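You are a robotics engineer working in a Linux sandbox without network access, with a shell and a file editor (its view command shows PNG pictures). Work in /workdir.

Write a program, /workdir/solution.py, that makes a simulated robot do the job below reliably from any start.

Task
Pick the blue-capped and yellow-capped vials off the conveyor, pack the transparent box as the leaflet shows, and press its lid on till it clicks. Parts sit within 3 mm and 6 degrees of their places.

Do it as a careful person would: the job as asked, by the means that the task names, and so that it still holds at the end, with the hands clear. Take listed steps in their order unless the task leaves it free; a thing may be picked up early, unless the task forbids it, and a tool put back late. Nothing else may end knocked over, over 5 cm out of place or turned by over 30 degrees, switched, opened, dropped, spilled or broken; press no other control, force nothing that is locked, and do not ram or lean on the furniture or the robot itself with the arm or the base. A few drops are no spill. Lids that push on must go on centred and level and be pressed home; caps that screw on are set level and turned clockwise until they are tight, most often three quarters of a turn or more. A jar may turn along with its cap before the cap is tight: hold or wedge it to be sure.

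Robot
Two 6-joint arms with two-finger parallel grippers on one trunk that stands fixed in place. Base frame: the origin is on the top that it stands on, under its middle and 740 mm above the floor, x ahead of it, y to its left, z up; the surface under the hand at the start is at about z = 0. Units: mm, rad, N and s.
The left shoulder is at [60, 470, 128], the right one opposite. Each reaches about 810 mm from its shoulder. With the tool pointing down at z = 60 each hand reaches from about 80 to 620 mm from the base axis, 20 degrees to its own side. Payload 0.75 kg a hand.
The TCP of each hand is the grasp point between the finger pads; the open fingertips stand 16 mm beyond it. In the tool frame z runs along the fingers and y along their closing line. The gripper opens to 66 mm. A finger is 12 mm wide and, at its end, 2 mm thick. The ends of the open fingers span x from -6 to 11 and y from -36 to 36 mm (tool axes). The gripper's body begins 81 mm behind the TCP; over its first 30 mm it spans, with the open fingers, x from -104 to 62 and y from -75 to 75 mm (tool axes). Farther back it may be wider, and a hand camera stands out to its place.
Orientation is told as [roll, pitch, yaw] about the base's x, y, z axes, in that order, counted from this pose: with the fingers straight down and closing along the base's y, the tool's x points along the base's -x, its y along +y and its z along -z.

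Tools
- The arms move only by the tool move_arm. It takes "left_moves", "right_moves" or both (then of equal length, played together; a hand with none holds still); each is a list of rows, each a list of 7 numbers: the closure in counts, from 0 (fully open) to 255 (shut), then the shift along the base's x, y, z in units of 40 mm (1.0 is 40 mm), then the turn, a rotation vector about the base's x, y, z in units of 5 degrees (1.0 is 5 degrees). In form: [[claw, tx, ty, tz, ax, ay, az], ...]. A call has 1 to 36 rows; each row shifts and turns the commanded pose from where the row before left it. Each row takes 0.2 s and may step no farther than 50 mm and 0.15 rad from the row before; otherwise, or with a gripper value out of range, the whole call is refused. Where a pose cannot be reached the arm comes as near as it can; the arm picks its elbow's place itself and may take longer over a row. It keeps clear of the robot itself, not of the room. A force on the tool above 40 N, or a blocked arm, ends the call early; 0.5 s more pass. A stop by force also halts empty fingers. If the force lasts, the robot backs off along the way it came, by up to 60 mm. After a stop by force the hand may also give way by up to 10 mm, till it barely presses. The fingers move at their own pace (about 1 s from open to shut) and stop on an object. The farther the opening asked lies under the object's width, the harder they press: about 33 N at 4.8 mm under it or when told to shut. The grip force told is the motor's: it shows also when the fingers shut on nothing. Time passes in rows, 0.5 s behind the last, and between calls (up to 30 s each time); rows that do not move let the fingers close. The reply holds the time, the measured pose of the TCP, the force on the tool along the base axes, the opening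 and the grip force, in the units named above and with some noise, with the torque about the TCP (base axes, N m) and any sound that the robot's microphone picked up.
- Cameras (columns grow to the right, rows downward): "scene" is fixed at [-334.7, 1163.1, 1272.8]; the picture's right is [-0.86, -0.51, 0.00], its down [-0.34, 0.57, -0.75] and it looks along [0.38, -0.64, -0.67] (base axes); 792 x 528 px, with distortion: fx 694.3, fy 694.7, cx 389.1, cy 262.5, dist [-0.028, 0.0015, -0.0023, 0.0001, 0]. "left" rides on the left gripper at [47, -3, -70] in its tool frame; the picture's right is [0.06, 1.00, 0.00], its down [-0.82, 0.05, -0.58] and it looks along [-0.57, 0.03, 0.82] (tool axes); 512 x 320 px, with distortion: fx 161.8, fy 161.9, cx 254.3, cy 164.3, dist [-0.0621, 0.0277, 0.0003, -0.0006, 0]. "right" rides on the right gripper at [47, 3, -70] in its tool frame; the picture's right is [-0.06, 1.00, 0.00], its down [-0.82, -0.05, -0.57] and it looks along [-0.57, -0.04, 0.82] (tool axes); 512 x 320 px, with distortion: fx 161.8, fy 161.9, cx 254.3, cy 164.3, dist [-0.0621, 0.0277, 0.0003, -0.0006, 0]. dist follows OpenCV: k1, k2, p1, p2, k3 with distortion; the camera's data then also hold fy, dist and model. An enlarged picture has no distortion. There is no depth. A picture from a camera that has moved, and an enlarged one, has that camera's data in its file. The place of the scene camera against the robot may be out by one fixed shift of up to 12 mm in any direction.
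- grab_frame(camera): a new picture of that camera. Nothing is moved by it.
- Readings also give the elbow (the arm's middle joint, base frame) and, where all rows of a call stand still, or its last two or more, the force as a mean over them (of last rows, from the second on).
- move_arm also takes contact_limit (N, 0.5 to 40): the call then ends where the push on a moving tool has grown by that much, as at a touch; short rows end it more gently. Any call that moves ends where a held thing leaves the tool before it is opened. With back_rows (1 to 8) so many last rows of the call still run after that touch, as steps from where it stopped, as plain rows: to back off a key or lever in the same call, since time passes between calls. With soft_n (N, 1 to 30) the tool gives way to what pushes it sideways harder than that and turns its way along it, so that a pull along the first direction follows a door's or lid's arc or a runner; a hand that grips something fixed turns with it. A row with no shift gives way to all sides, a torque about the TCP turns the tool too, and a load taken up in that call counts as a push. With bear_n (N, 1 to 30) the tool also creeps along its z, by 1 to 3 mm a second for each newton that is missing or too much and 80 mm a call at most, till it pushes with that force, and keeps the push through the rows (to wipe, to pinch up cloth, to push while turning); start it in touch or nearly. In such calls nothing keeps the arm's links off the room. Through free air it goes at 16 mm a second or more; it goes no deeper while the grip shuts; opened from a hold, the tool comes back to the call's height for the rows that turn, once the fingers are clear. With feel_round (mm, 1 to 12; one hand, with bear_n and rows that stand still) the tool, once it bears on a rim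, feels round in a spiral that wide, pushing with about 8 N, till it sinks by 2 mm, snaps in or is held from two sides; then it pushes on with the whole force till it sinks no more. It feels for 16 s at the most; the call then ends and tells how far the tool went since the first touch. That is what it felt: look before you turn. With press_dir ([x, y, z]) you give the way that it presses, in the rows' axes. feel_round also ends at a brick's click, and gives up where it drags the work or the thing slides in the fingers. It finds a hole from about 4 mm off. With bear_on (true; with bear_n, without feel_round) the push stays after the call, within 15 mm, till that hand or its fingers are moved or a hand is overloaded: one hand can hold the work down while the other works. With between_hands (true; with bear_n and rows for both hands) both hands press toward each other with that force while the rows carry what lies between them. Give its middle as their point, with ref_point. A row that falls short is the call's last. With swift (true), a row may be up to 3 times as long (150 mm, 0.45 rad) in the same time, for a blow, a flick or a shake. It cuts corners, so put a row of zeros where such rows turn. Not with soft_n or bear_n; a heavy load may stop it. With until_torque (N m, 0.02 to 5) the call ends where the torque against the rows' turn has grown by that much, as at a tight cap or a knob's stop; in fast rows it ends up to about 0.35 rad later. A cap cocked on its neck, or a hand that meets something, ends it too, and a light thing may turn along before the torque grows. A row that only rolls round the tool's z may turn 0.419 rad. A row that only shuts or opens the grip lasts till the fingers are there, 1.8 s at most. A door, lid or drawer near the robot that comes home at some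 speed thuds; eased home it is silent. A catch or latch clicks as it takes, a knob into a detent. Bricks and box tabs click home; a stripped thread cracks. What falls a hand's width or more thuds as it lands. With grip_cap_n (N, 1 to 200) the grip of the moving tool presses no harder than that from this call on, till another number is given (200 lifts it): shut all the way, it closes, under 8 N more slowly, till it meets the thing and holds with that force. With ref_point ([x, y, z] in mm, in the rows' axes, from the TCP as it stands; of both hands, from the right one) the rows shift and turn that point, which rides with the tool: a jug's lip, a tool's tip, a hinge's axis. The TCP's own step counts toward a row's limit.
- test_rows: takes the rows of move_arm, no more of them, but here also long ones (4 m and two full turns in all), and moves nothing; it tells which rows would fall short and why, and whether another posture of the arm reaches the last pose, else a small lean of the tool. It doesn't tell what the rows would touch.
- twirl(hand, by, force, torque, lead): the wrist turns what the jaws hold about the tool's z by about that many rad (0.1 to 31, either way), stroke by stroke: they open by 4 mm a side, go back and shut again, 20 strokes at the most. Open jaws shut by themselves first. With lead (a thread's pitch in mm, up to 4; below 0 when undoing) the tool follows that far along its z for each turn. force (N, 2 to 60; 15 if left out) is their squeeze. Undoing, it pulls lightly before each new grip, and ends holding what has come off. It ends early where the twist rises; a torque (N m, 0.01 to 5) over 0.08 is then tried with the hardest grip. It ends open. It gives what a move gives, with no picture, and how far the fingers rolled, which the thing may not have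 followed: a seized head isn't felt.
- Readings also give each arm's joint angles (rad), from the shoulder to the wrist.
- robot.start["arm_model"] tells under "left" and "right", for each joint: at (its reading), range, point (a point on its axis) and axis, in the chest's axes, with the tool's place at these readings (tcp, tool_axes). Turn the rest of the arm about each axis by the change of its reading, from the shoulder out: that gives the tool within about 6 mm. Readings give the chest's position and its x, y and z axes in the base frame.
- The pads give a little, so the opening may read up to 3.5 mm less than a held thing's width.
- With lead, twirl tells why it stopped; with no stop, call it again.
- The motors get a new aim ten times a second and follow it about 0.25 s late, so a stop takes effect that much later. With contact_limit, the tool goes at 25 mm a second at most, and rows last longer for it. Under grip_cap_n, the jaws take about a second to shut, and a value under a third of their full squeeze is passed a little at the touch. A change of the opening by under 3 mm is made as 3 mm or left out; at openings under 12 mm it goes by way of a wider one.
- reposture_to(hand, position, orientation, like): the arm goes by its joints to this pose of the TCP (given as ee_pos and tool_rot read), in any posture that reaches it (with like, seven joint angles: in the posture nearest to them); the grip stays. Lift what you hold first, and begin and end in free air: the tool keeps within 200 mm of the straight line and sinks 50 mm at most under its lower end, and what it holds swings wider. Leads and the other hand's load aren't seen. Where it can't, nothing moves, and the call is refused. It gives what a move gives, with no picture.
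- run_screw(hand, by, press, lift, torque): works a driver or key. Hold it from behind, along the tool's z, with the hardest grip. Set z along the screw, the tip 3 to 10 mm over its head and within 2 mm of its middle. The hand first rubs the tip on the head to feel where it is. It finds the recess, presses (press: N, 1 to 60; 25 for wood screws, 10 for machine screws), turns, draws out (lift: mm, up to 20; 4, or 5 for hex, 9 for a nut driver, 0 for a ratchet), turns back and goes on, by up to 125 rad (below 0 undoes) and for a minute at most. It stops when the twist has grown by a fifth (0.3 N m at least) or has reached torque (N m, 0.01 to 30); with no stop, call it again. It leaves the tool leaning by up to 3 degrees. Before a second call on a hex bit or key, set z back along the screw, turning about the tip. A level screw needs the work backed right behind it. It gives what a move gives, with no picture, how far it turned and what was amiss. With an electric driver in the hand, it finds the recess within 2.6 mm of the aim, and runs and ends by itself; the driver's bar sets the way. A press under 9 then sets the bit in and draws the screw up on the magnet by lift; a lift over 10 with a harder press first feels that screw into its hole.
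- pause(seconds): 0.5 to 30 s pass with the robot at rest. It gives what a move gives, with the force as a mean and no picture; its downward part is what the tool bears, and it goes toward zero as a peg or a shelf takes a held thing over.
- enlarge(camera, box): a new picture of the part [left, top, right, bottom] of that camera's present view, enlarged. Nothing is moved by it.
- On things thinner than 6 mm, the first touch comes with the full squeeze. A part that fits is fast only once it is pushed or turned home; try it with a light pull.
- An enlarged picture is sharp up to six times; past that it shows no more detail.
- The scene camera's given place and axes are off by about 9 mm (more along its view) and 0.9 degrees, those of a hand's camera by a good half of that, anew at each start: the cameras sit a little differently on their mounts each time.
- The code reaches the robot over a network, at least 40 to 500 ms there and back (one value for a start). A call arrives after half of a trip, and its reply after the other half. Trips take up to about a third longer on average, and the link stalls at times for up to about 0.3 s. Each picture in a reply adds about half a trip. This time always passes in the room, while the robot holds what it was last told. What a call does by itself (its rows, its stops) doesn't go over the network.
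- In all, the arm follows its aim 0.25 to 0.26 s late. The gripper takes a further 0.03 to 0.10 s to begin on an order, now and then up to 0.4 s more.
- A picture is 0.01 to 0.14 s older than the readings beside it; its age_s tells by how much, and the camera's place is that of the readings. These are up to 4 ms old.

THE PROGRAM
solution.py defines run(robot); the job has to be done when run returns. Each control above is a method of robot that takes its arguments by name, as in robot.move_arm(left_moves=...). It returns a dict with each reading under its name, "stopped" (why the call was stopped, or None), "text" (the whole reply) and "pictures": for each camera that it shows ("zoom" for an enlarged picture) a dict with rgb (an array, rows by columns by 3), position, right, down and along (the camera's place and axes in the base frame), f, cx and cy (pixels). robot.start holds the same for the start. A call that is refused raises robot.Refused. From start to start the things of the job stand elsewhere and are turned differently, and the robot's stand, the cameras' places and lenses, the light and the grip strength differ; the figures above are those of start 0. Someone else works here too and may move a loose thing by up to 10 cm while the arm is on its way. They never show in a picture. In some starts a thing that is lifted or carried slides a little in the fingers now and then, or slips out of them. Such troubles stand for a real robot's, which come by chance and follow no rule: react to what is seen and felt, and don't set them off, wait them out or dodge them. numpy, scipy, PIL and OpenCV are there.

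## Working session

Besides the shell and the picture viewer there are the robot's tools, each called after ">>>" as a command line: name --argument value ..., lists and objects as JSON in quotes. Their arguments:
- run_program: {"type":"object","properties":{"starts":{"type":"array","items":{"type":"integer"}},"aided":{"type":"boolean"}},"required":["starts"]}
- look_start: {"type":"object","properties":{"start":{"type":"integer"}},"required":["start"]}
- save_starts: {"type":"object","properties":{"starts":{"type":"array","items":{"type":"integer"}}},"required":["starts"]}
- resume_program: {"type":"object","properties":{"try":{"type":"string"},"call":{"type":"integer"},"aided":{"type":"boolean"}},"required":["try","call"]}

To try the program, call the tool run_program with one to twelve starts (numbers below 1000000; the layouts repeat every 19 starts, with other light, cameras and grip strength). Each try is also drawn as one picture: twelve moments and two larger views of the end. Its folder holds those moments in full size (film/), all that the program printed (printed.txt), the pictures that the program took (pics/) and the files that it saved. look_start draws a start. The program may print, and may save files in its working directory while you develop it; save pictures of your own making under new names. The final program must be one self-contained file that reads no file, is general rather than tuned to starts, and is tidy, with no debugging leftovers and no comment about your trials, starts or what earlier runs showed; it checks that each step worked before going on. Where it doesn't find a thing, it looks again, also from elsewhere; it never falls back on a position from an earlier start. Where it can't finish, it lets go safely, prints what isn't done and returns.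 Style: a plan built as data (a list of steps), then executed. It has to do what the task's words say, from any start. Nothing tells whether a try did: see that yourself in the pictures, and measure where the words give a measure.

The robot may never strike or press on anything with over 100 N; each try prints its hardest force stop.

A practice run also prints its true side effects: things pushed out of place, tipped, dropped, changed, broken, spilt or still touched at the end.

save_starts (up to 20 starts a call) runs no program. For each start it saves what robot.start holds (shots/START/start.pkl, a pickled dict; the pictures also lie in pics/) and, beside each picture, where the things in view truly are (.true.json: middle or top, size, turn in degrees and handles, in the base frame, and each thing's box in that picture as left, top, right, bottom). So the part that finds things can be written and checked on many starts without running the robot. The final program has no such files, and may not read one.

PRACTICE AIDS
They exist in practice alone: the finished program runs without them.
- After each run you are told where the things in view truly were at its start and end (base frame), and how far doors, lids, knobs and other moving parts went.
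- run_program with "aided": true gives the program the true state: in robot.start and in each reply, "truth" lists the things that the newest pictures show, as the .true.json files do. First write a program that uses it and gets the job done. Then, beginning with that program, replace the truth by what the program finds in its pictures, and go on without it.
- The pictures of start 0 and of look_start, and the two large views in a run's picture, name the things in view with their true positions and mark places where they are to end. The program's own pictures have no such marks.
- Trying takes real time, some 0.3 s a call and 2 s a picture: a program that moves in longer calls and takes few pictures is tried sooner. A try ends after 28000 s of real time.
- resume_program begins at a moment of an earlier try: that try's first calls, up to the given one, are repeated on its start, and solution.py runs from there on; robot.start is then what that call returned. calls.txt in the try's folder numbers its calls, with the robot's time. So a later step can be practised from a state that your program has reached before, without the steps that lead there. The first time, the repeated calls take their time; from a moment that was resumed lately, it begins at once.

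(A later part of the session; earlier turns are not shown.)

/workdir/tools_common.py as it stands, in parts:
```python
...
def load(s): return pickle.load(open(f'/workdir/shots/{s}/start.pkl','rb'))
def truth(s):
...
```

View /workdir/tmp/v.png

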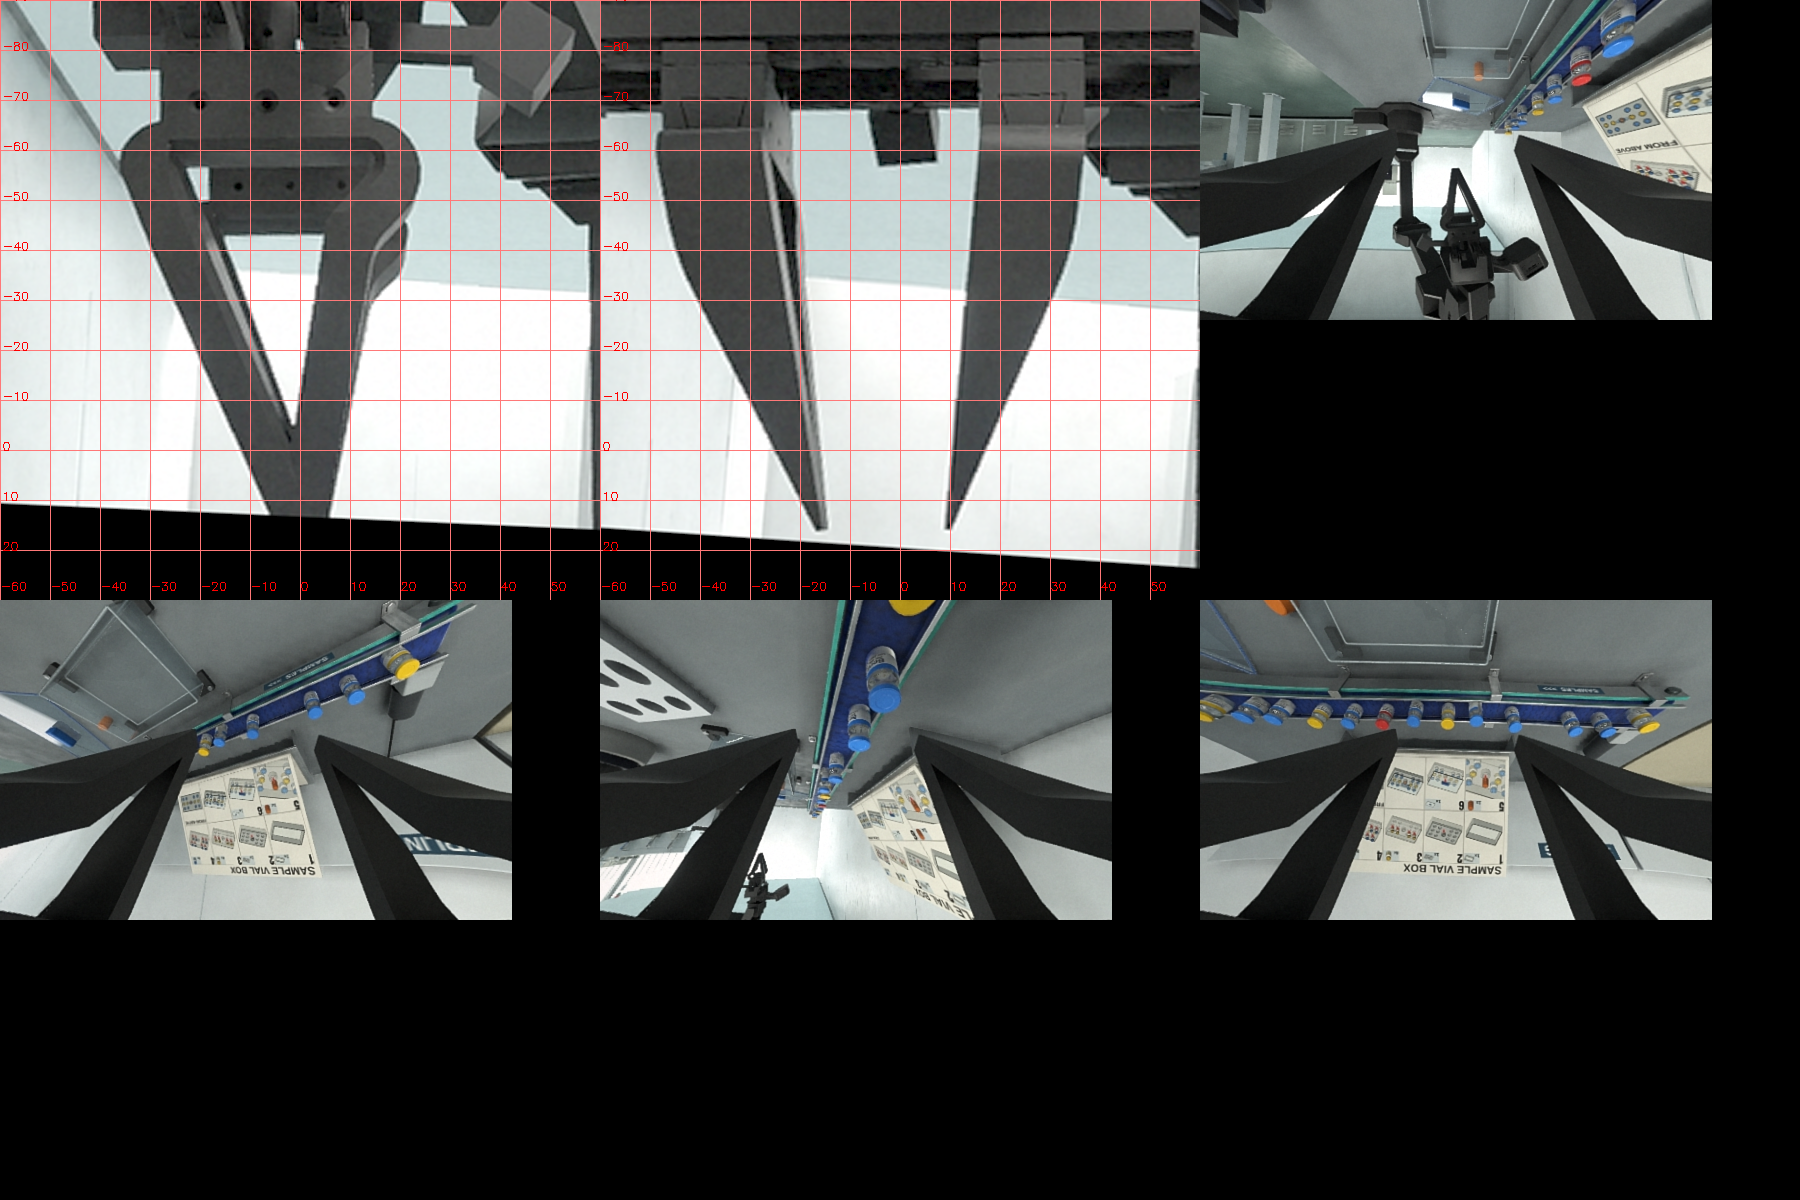

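```bash
cd /workdir; ls; cat explib.py; cat geo.py; cat cal18.py; cat tools_common.py; cat view.py
```

```text
cal18.py
e1.py
e2.py
e3.py
e4.py
e5.py
e6.py
explib.py
g1.py
g2.py
g3.py
g4.py
g5.py
g6.py
g7.py
geo.py
mk.sh
pics
runs
shots
solution.py
start0
tmp
tools_common.py
view.py
import numpy as np, cv2, pickle, time
from scipy.spatial.transform import Rotation as Rot
R0=np.diag([-1.,1,-1])
def rpy2R(a): return Rot.from_euler('xyz',a).as_matrix()@R0
def yawR(deg,pitch=0,roll=0): return Rot.from_euler('z',deg,degrees=True).as_matrix()@Rot.from_euler('xy',[roll,pitch],degrees=True).as_matrix()@R0
LOG=[]
class Arm:
    def __init__(s,robot,h):
        s.r=robot; s.h=h; s.upd(robot.start); s.cp=s.p.copy(); s.cR=s.R.copy(); s.g=0
    def upd(s,r):
        s.last=r; s.p=np.array(r[s.h+'_ee_pos']); s.R=rpy2R(r[s.h+'_tool_rot']); s.f=np.array(r[s.h+'_ft_force']); s.q=np.array(r[s.h+'_joint angles']); s.w=r[s.h+'_gripper_width']
    def go(s,p=None,R=None,g=None,step=30,still=0,say=True,**kw):
        p=s.cp if p is None else np.array(p,float); R=s.cR if R is None else R
        if g is not None: s.g=g
        d=p-s.cp; rv=Rot.from_matrix(R@s.cR.T).as_rotvec()
        n=max(1,int(np.ceil(max(np.linalg.norm(d)/step,np.linalg.norm(rv)/0.12))))
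        rows=[[s.g,*(d/n/40),*(np.degrees(rv)/n/5)]]*n+[[s.g,0,0,0,0,0,0]]*still
        for i in range(0,len(rows),36):
            r=s.r.move_arm(**{s.h+'_moves':[list(map(float,x)) for x in rows[i:i+36]]},**kw)
            if r['stopped']: break
        s.cp=p; s.cR=R; s.upd(r)
        if say: s.say()
        if r['stopped']: print('STOP',r['stopped'])
        return r
    def say(s):
        print(s.h,'t',s.last['time'],'cmd',s.cp.round(1),'err',(s.p-s.cp).round(1),'rot',np.degrees(Rot.from_matrix(s.R@s.cR.T).as_rotvec()).round(2),'F',s.f,'w',s.w)
    def wait(s,t):
        s.upd(s.r.pause(seconds=t)); s.say()
    def pic(s,tag,box=None,cam=None):
        cam=cam or s.h
        r=s.r.grab_frame(camera=cam) if box is None else s.r.enlarge(camera=cam,box=box)
        p=r['pictures'][cam if box is None else 'zoom']
        LOG.append(dict(tag=tag,cam=cam,pic=p,read={k:v for k,v in s.last.items() if k not in('pictures','text')},truth=r.get('truth'),cp=s.cp.copy(),cR=s.cR.copy()))
        return r
def save(): pickle.dump(LOG,open('log.pkl','wb'))
def thing(robot,name): return [t for t in robot.start['truth'] if name in t['name']]
import numpy as np, cv2, pickle
from scipy.spatial.transform import Rotation as Rot
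from scipy.optimize import least_squares
from scipy.ndimage import map_coordinates, gaussian_filter
def T_(R=None,p=None):
    T=np.eye(4)
    if R is not None: T[:3,:3]=R
    if p is not None: T[:3,3]=p
    return T
def inv(T): return T_(T[:3,:3].T,-T[:3,:3].T@T[:3,3])
def app(T,P): return np.asarray(P)@T[:3,:3].T+T[:3,3]
def exp6(v): return T_(Rot.from_rotvec(v[3:6]).as_matrix(),v[:3])
def Rz(d): return Rot.from_euler('z',d,degrees=True).as_matrix()
def camT(p):
    R=np.array([p['right'],p['down'],p['along']]).T
    return T_(Rot.from_matrix(R).as_matrix(),p['position'])
def proj(p,P):
    P=np.asarray(P); x=P[...,0]/P[...,2]; y=P[...,1]/P[...,2]
    if 'dist' in p:
        k1,k2,p1,p2,k3=p['dist']; r2=x*x+y*y; s=1+k1*r2+k2*r2*r2+k3*r2**3
        x,y=x*s+2*p1*x*y+p2*(r2+2*x*x), y*s+p1*(r2+2*y*y)+2*p2*x*y
    return np.stack([p['f']*x+p['cx'],p.get('fy',p['f'])*y+p['cy']],-1)
def rays(p,uv):
    uv=np.asarray(uv,float).reshape(-1,1,2)
    K=np.array([[p['f'],0,p['cx']],[0,p.get('fy',p['f']),p['cy']],[0,0,1]])
    n=cv2.undistortPointsIter(uv,K,np.array(p.get('dist',np.zeros(5)),float),None,None,(3,30,1e-9)).reshape(-1,2)
    return np.c_[n,np.ones(len(n))]
def circ(c,r,n=40):
    a=np.linspace(0,2*np.pi,n,endpoint=False); N=np.c_[np.cos(a),np.sin(a),0*a]
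    return np.array(c)+r*N,N
def seg(a,b,N,n=30):
    t=np.linspace(0.03,0.97,n)[:,None]; return np.array(a)*(1-t)+np.array(b)*t,np.tile(N,(n,1)).astype(float)
def rect(a,b,z,n=30):
    S=[seg([-a,-b,z],[a,-b,z],[0,-1,0],n),seg([-a,b,z],[a,b,z],[0,1,0],n),seg([-a,-b,z],[-a,b,z],[-1,0,0],n),seg([a,-b,z],[a,b,z],[1,0,0],n)]
    return np.vstack([s[0] for s in S]),np.vstack([s[1] for s in S])
def normals(p,T,P,N):
    tan=np.cross(N,[0,0,1.])
    u=proj(p,app(T,P)); t=proj(p,app(T,P+0.1*tan))-u; t/=np.linalg.norm(t,axis=1)[:,None]
    n=np.c_[t[:,1],-t[:,0]]; o=proj(p,app(T,P+0.1*N))-u
    return u,n*np.sign((n*o).sum(1))[:,None]
def search(g,u,n,rng,pol,thr=4):
    s=np.arange(-rng,rng+.01,0.25)
    X=u[:,None]+s[None,:,None]*n[:,None]
    v=map_coordinates(g,[X[...,1],X[...,0]],order=1,mode='nearest')
    d=(v[:,4:]-v[:,:-4])*np.reshape(pol,(-1,1)); ss=s[2:-2]
    k=d.argmax(1); i=np.arange(len(u)); m=d[i,k]
    w=np.clip(d-0.6*m[:,None],0,None)*(np.abs(ss[None]-ss[k][:,None])<2.1)
    off=(w*ss).sum(1)/(w.sum(1)+1e-9)
    ok=(m>thr)&(k>0)&(k<len(ss)-1)&(u[:,0]>3)&(u[:,1]>3)&(u[:,0]<g.shape[1]-4)&(u[:,1]<g.shape[0]-4)
    return u+off[:,None]*n,ok
def show(p,pts,out='tmp/v.png',s=2,cols=[(255,0,0),(0,255,0),(0,128,255),(255,255,0)]):
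    im=cv2.resize(p['rgb'],None,fx=s,fy=s,interpolation=cv2.INTER_CUBIC)
    for q,c in zip(pts,cols):
        for x,y in np.reshape(q,(-1,2)):
            if abs(x)<1e4 and abs(y)<1e4: cv2.circle(im,(int(((x+.5)*s-.5)*16),int(((y+.5)*s-.5)*16)),16,c,-1,cv2.LINE_AA,4)
    if out: cv2.imwrite(out,im[:,:,::-1])
    return im
def ridge(g,u,n,rng,wpx,thr=3):
    s=np.arange(-rng-8,rng+8.01,0.25)
    tn=np.c_[-n[:,1],n[:,0]]
    v=0
    for k in (-2,-1,0,1,2):
        X=u[:,None]+s[None,:,None]*n[:,None]+k*tn[:,None]
        v=v+map_coordinates(g,[X[...,1],X[...,0]],order=1,mode='nearest')/5
    h=np.clip(np.round(np.broadcast_to(wpx,len(u))*2),2,14).astype(int)[:,None]   # half width in samples
    c=np.cumsum(v,1); idx=np.arange(32,len(s)-32)[None]; r=np.arange(len(u))[:,None]
    box=lambda a,b:(c[r,b]-c[r,a-1])/(b-a+1)
    mid=box(idx-h,idx+h); lo=box(idx-2*h-2,idx-h-2); hi=box(idx+h+2,idx+2*h+2)
    d=mid-np.maximum(lo,hi); ss=s[32:-32]
    k=d.argmax(1); m=d[r[:,0],k]
    w=np.clip(d-0.6*m[:,None],0,None)*(np.abs(ss[None]-ss[k][:,None])<1.6)
    off=(w*ss).sum(1)/(w.sum(1)+1e-9)
    ok=(m>thr)&(k>0)&(k<len(ss)-1)&(u[:,0]>3)&(u[:,1]>3)&(u[:,0]<g.shape[1]-4)&(u[:,1]<g.shape[0]-4)&(np.minimum(lo,hi)[r[:,0],k]>55)
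    return u+off[:,None]*n,ok
def ins_model():
    H=[[x,y,19] for y in(-41,0,41) for x in(-86,-45,45,86)]
    S=[circ(h,12.87,24) for h in H]; pol=[np.ones(24*12)]
    S.append(rect(111.45,66.4,19)); pol.append(-np.ones(120))
    S.append(circ([0,0,38],10.6,24)); pol.append(np.ones(24))
    return np.vstack([s[0] for s in S]),np.vstack([s[1] for s in S]),np.concatenate(pol)
def box_model(sh=(114.5,69.5,60.5,114.5,69.5,3)):
    S=[rect(*sh[:3],40),rect(*sh[3:],40)]
    return np.vstack([s[0] for s in S]),np.vstack([s[1] for s in S]),None
def fit(p,T,model,rngs,g=None):
    P,N,pol=model
    if g is None: g=gaussian_filter(p['rgb'].mean(2),0.6)
    for rng in rngs:
        u,n=normals(p,T,P,N); Z=app(T,P)
        e,ok=search(g,u,n,rng,pol) if pol is not None else ridge(g,u,n,rng,3*p['f']/Z[:,2])
        ok&=(Z[:,2]>10)&(np.hypot(Z[:,0],Z[:,1])<2*Z[:,2])
        f=lambda x:np.r_[((proj(p,app(exp6(x)@T,P))-e)*n).sum(1)[ok],x[:3]*0.003*rng,x[3:]*1.0*rng]
        s=least_squares(f,np.zeros(6),loss='cauchy',f_scale=rng/6,x_scale=[1,1,1,.005,.005,.005]); T=exp6(s.x)@T
    return T,(np.abs(s.fun[:-6])<0.6).sum(),ok.sum()
def coarse(p,T,model,g=None):
    P,N,pol=model
    if g is None: g=gaussian_filter(p['rgb'].mean(2),0.6)
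    best=None
    for a in np.radians([-4,-2,0,2,4]):
      for b in np.radians([-4,0,4]):
        T1=exp6(np.r_[0,0,0,a,b,0])@T
        r=fit(p,T1,model,[12,8,4,2],g)
        if best is None or r[1]>best[1]: best=r
    return best
J6=[0,1,3,4,5,6]
class Kin:
    def __init__(s,start,h):
        m=start['arm_model'][h]; s.q0=np.array(m['at'])[J6]; s.pt=np.array(m['point'])[J6]+[0,0,128.]; s.ax=np.array(m['axis'])[J6]; s.ax/=np.linalg.norm(s.ax,axis=1)[:,None]
        s.T0=T_(Rot.from_matrix(np.array(m['tool_axes']).T).as_matrix(),np.array(m['tcp'])+[0,0,128.])
    def fk(s,q):
        T=np.eye(4); P=[];A=[]
        for i in range(6):
            P.append(app(T,s.pt[i])); A.append(T[:3,:3]@s.ax[i])
            R=Rot.from_rotvec(s.ax[i]*(q[i]-s.q0[i])).as_matrix(); T=T@T_(R,s.pt[i]-R@s.pt[i])
        return T@s.T0,np.array(P),np.array(A)
R0=np.diag([-1.,1,-1])
def toolT(r,h): return T_(Rot.from_euler('xyz',r[h+'_tool_rot']).as_matrix()@R0,r[h+'_ee_pos'])
def jac(T,P,A): return np.vstack([np.cross(A,T[:3,3]-P).T,A.T])
def ik(K,T,q):
    q=np.array(q,float)
    for _ in range(8):
        F,P,A=K.fk(q); e=np.r_[T[:3,3]-F[:3,3],Rot.from_matrix(T[:3,:3]@F[:3,:3].T).as_rotvec()]
        q+=np.linalg.solve(jac(F,P,A),e)
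    return q
from geo import *
from tools_common import load
np.set_printoptions(linewidth=200,suppress=True,precision=2)
class Cal:
    def __init__(s,start,h,dq=np.zeros(6),cam=np.zeros(6)):
        st=load(start); s.K=Kin(st,h); s.h=h; s.X=inv(toolT(st,h))@camT(st['pictures'][h]); s.dq=dq; s.cam=cam
    def q(s,l): return ik(s.K,camT(l['pic'])@inv(s.X),np.array(l['read'][s.h+'_joint angles'])[J6])
    def camera(s,l): return s.K.fk(s.q(l)+s.dq)[0]@s.X@exp6(s.cam)
def solve(run,start,h):
    L=pickle.load(open(f'tmp/{run}.pkl','rb')); O=[l for l in L if l['cam']==h and l['n']>180]; c=Cal(start,h); Q=[c.q(l) for l in O]
    def res(x,full=False):
        out=[]
        for l,q in zip(O,Q):
            W=l['W']@T_(Rz(x[14]),[x[12],x[13],0]) if l['tag']=='ins' else l['W']
            E=inv(inv(c.K.fk(q+x[:6])[0]@c.X@exp6(x[6:12]))@W)@l['T']
            out.append(np.r_[E[:3,3],np.degrees(Rot.from_matrix(E[:3,:3]).as_rotvec())*3])
        if full: return np.array(out)
        return np.r_[np.ravel(out),x[:6]/0.03*.3,x[6:9]/5*.3,x[9:12]/.005*.3,x[12:15]/.6*.3]
    x=least_squares(res,np.zeros(15),loss='soft_l1',x_scale='jac').x
    c.dq=x[:6]; c.cam=x[6:12]; e=res(x,True); e[:,3:]/=3
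    print(h,np.degrees(c.dq),c.cam[:3],np.degrees(c.cam[3:]),x[12:],'rms',np.sqrt((e**2).mean(0)),'X',c.X[:3,3]); return c
if __name__=='__main__':
    import cal18
    C={(s,h):cal18.solve(f'006_start{s}',s,h) for s in (18,0) for h in('left','right')}
    pickle.dump(C,open('tmp/cal.pkl','wb'))
import pickle, json, numpy as np, cv2
def load(s): return pickle.load(open(f'/workdir/shots/{s}/start.pkl','rb'))
def truth(s):
    out={}
    L=[]
    for c in ('scene','left','right'):
        for t in json.load(open(f'/workdir/shots/{s}/pics/000_{c}.true.json'))['things']:
            k=(t['name'],tuple(t['centre']))
            if k not in out: out[k]=t
    return list(out.values())
import pickle,sys,numpy as np,cv2
def sheet(ims,cols=3,out='tmp/v.png',labels=None):
    h=max(i.shape[0] for i in ims); w=max(i.shape[1] for i in ims)
    rows=(len(ims)+cols-1)//cols
    S=np.zeros((rows*h,cols*w,3),np.uint8)
    for k,i in enumerate(ims):
        y,x=k//cols*h,k%cols*w
        S[y:y+i.shape[0],x:x+i.shape[1]]=i if i.ndim==3 else i[:,:,None]
        if labels: cv2.putText(S,str(labels[k]),(x+3,y+14),0,0.45,(255,255,0),1)
    cv2.imwrite(out,S[:,:,::-1])
if __name__=='__main__':
    L=pickle.load(open(sys.argv[1]+'/log.pkl','rb'))
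    idx=eval(sys.argv[2]) if len(sys.argv)>2 else range(len(L))
    sheet([L[i]['pic']['rgb'] for i in idx],int(sys.argv[3]) if len(sys.argv)>3 else 3,labels=[f"{i} {L[i]['tag']}" for i in idx])
```

View /workdir/start0/pics/000_scene.png

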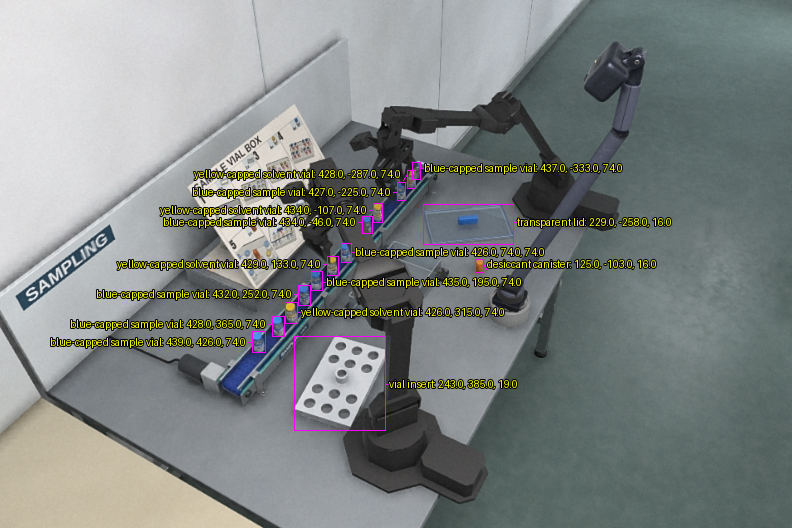

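```bash
cd /workdir; python3 - <<'E'
from tools_common import *
import numpy as np
for s in range(19):
    st=load(s); T=truth(s)
    def f(n): return [t for t in T if n in t['name']]
    names=sorted(set(t['name'] for t in T))
    if s==0: print(names); print(T[0]); print(st['arm_model']['left']); print(st.keys())
    def sh(n):
        r=f(n)
        return (np.round(r[0]['centre'][:2]).astype(int).tolist(), round(r[0].get('turn',r[0].get('turn_deg',0)))) if r else None
    print(s,'L',np.round(st['left_ee_pos']).astype(int).tolist(),'R',np.round(st['right_ee_pos']).astype(int).tolist(),'box',sh('box'),'ins',sh('insert'),'lid',sh('lid'),'des',sh('desicc'))
E
```

```text
['blue-capped sample vial', 'desiccant canister', 'red-capped sample vial', 'transparent lid', 'vial insert', 'yellow-capped solvent vial']
{'name': 'vial insert', 'centre': [243.0, 385.0, 19.0], 'size': [223.0, 133.0, 38.0], 'yaw': 99.0, 'tilt': 0, 'foot_top_z': [0.0, 38.0], 'box': [294, 336, 385, 430]}
{'at': [0.65659, -0.07959, 0.0, 1.4495, -0.00035, 1.78111, 0.65363], 'range': [[-3.05433, 3.05433], [-1.81514, 1.22173], [0.0, 0.0], [0.03491, 3.10669], [-3.05433, 3.05433], [-1.8326, 2.19911], [-3.05433, 3.05433]], 'point': [[60.0, 470.0, -48.0], [60.0, 470.0, 0.0], [60.0, 470.0, 0.0], [88.1, 448.3, 303.8], [243.4, 328.7, 343.7], [321.0, 268.9, 363.7], [320.2, 269.5, 258.9]], 'axis': [[0.0, 0.0, -1.0], [0.6104, 0.7921, 0.0], [0.0, 0.0, 0.0], [0.6104, 0.7921, 0.0], [-0.7762, 0.5982, -0.1995], [0.6104, 0.7921, 0.0003], [0.0074, -0.0061, 1.0]], 'slides': [False, False, False, False, False, False, False], 'tcp': [319.6, 270.1, 163.9], 'tool_axes': [[-1.0, 0.0021, 0.0066], [0.0022, 1.0, 0.0061], [-0.0066, 0.0061, -1.0]]}
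dict_keys(['stopped', 'text', 'time', 'left_ee_pos', 'left_tool_rot', 'left_ft_force', 'left_ft_torque', 'left_gripper_width', 'left_grip_force', 'left_joint angles', 'left_elbow', 'right_ee_pos', 'right_tool_rot', 'right_ft_force', 'right_ft_torque', 'right_gripper_width', 'right_grip_force', 'right_joint angles', 'right_elbow', 'chest position', 'chest axes', 'pictures', 'arm_model'])
0 L [320, 270, 292] R [350, -56, 221] box None ins ([243, 385], 0) lid ([229, -258], 0) des ([125, -103], 0)
1 L [347, 234, 249] R [340, -98, 222] box None ins ([260, 364], 0) lid ([279, -317], 0) des ([504, 17], 0)
2 L [288, 40, 265] R [273, -226, 310] box None ins ([168, 186], 0) lid ([254, -430], 0) des ([485, -415], 0)
3 L [332, 125, 270] R [317, -158, 222] box None ins ([214, 239], 0) lid ([260, -489], 0) des ([543, -113], 0)
4 L [326, 138, 221] R [372, -191, 222] box None ins ([198, 255], 0) lid ([257, -308], 0) des ([149, 15], 0)
5 L [333, 120, 222] R [327, -137, 223] box None ins ([161, 272], 0) lid ([258, -425], 0) des ([115, -60], 0)
6 L [334, 118, 223] R [320, -152, 268] box None ins ([68, 266], 0) lid ([104, -279], 0) des ([432, -135], 0)
7 L [325, 143, 222] R [321, -149, 223] box None ins ([161, 274], 0) lid ([205, -272], 0) des ([414, -354], 0)
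8 L [372, 192, 222] R [321, -149, 222] box None ins ([159, 291], 0) lid ([106, -274], 0) des ([115, -69], 0)
9 L [387, 292, 222] R [353, -31, 220] box None ins ([182, 309], 0) lid ([166, -270], 0) des ([139, 92], 0)
10 L [338, 107, 247] R [317, -158, 223] box None ins ([130, 285], 0) lid ([92, -272], 0) des ([264, -179], 0)
11 L [369, 198, 222] R [344, -85, 221] box None ins ([195, 297], 0) lid ([143, -256], 0) des ([379, 32], 0)
12 L [345, 237, 250] R [341, -97, 222] box None ins ([274, 366], 0) lid ([206, -254], 0) des ([522, -36], 0)
13 L [272, 227, 328] R [348, -64, 221] box None ins ([249, 356], 0) lid ([120, -290], 0) des ([512, 13], 0)
14 L [308, 175, 292] R [331, -125, 222] box None ins ([41, 278], 0) lid ([147, -254], 0) des ([425, -215], 0)
15 L [388, 320, 223] R [396, -470, 205] box None ins ([221, 542], 0) lid ([136, -196], 0) des ([93, 148], 0)
16 L [344, 238, 223] R [351, -46, 220] box None ins ([292, 389], 0) lid ([171, -246], 0) des ([271, -94], 0)
17 L [357, 406, 285] R [352, -38, 221] box None ins ([243, 459], 0) lid ([156, -262], 0) des ([62, 138], 0)
18 L [311, 168, 266] R [330, -130, 247] box None ins ([127, 235], 0) lid ([267, -340], 0) des ([297, -186], 0)
```

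```bash
cd /workdir; python3 - <<'E'
import pickle
for r in ['004_start18','005_start18','006_start18','006_start0','009_start18','010_start18']:
    L=pickle.load(open(f'runs/{r}/log.pkl','rb'))
    print(r,[(i,l['tag'],l['cam'][0]) for i,l in enumerate(L)])
E
python3 view.py runs/004_start18 "range(9)" 3
```

```text
004_start18 [(0, 'ins', 'l'), (1, 'ins', 'l'), (2, 'insz', 'l'), (3, 'ins', 'l'), (4, 'insz', 'l'), (5, 'ins', 'l'), (6, 'insz', 'l'), (7, 'box', 'l'), (8, 'boxz', 'l'), (9, 'box', 'l'), (10, 'boxz', 'l'), (11, 'vial', 'l'), (12, 'vialz', 'l'), (13, 'vial', 'l'), (14, 'vialz', 'l'), (15, 'shut', 'l'), (16, 'shutz', 'l'), (17, 'half', 'l'), (18, 'halfz', 'l'), (19, 'lid', 'r'), (20, 'lidz', 'r'), (21, 'lid', 'r'), (22, 'lidz', 'r')]
005_start18 [(0, 'r', 'r'), (1, 'boxc', 'r'), (2, 'boxb', 'r'), (3, 'des', 'r'), (4, 'r', 'r'), (5, 'handle', 'r'), (6, 'lidedge', 'r'), (7, 'r', 'r'), (8, 'des', 'r'), (9, 'r', 'r'), (10, 'vial', 'r'), (11, 'l', 'l'), (12, 'fing', 'l'), (13, 'l', 'l'), (14, 'fing', 'l')]
006_start18 [(0, 'ins', 'l'), (1, 'ins', 'l'), (2, 'ins', 'l'), (3, 'ins', 'l'), (4, 'ins', 'l'), (5, 'ins', 'l'), (6, 'ins', 'l'), (7, 'ins', 'l'), (8, 'ins', 'l'), (9, 'ins', 'l'), (10, 'ins', 'l'), (11, 'ins', 'l'), (12, 'ins', 'l'), (13, 'box', 'l'), (14, 'box', 'l'), (15, 'box', 'l'), (16, 'box', 'l'), (17, 'box', 'l'), (18, 'box', 'l'), (19, 'box', 'l'), (20, 'box', 'l'), (21, 'box', 'r'), (22, 'box', 'r'), (23, 'box', 'r'), (24, 'box', 'r'), (25, 'box', 'r'), (26, 'box', 'r'), (27, 'box', 'r'), (28, 'box', 'r'), (29, 'box', 'r'), (30, 'box', 'r'), (31, 'box', 'r'), (32, 'box', 'r'), (33, 'box', 'r')]
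006_start0 [(0, 'ins', 'l'), (1, 'ins', 'l'), (2, 'ins', 'l'), (3, 'ins', 'l'), (4, 'ins', 'l'), (5, 'ins', 'l'), (6, 'ins', 'l'), (7, 'ins', 'l'), (8, 'ins', 'l'), (9, 'ins', 'l'), (10, 'box', 'l'), (11, 'box', 'l'), (12, 'box', 'l'), (13, 'box', 'l'), (14, 'box', 'l'), (15, 'box', 'l'), (16, 'box', 'l'), (17, 'box', 'l'), (18, 'box', 'l'), (19, 'box', 'l'), (20, 'box', 'l'), (21, 'box', 'l'), (22, 'box', 'r'), (23, 'box', 'r'), (24, 'box', 'r'), (25, 'box', 'r'), (26, 'box', 'r')]
009_start18 [(0, 'lid', 'r'), (1, 'lidz', 'r'), (2, 'lid', 'r'), (3, 'lidz', 'r'), (4, 'lidz', 'r'), (5, 'pre', 'r'), (6, 'held', 'r'), (7, 'held', 'r'), (8, 'heldz', 'r'), (9, 'side', 'l'), (10, 'side', 'l'), (11, 'side', 'l'), (12, 'side', 'l'), (13, 'side', 'l'), (14, 'side', 'l'), (15, 'side', 'l'), (16, 'x', 's'), (17, 'x', 's')]
010_start18 [(0, 'tips', 'l'), (1, 'tips', 'r'), (2, 'fing', 'l'), (3, 'fing', 'l'), (4, 'fing', 'l'), (5, 'fing', 'l'), (6, 'bl', 'l'), (7, 'bl', 'l'), (8, 'bl', 'l'), (9, 'bl', 'l'), (10, 'bl', 'l'), (11, 'bl', 'l'), (12, 'bl', 'l'), (13, 'bl', 'l'), (14, 'bl', 'l'), (15, 'bl', 'l'), (16, 'bl', 'l'), (17, 'bl', 'l'), (18, 'bl', 'l'), (19, 'bl', 'l'), (20, 'bl', 'l'), (21, 'bl', 'l'), (22, 'bl', 'l'), (23, 'bl', 'l'), (24, 'bl', 'l'), (25, 'bl', 'l'), (26, 'bl', 'l'), (27, 'bl', 'l'), (28, 'bl', 'l'), (29, 'bl', 'l'), (30, 'bl', 'l'), (31, 'bl', 'l'), (32, 'bl', 'l'), (33, 'bl', 'l'), (34, 'bl', 'l'), (35, 'bl', 'l'), (36, 'bl', 'l'), (37, 'bl', 'l'), (38, 'bl', 'l'), (39, 'bl', 'l'), (40, 'bl', 'l'), (41, 'bl', 'l'), (42, 'bl', 'l'), (43, 'bl', 'l'), (44, 'bl', 'l'), (45, 'bl', 'l'), (46, 'bl', 'l'), (47, 'bl', 'l'), (48, 'bl', 'l'), (49, 'bl', 'l'), (50, 'leaf', 'l'), (51, 'leaf', 'l'), (52, 'leaf', 'l')]
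```

View /workdir/tmp/v.png

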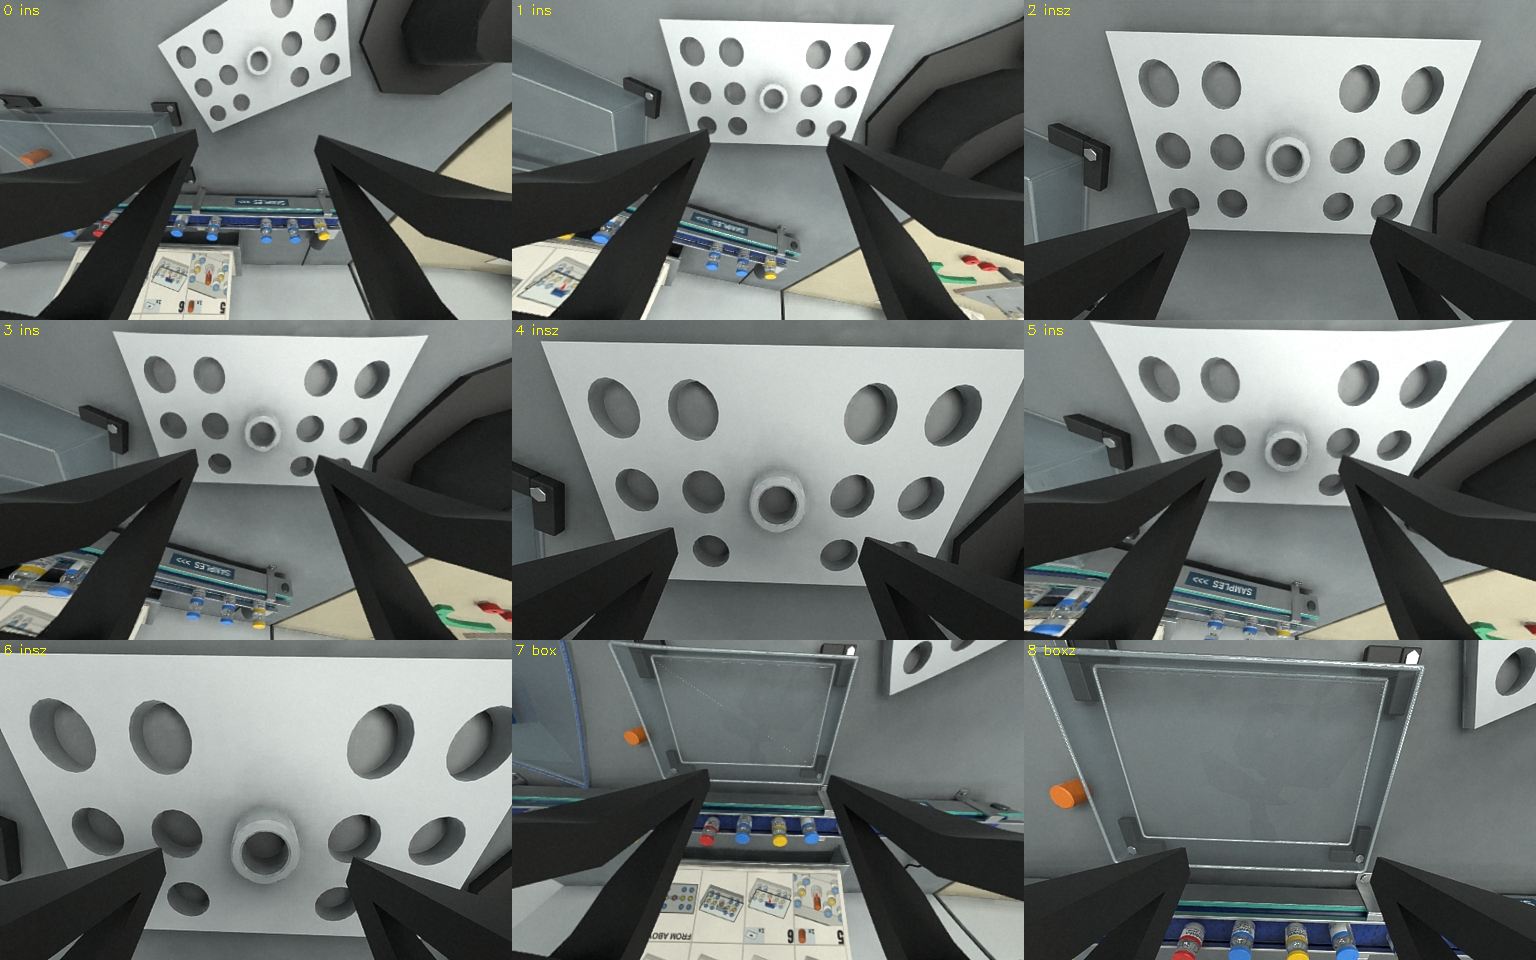

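```bash
cd /workdir; python3 view.py runs/004_start18 "[11,12,13,14,15,17,19,20,21]" 3; cp tmp/v.png tmp/v1.png; python3 view.py runs/009_start18 "[5,6,7,8,9,10,11,12,13]" 3
```

```text
(no output)
```

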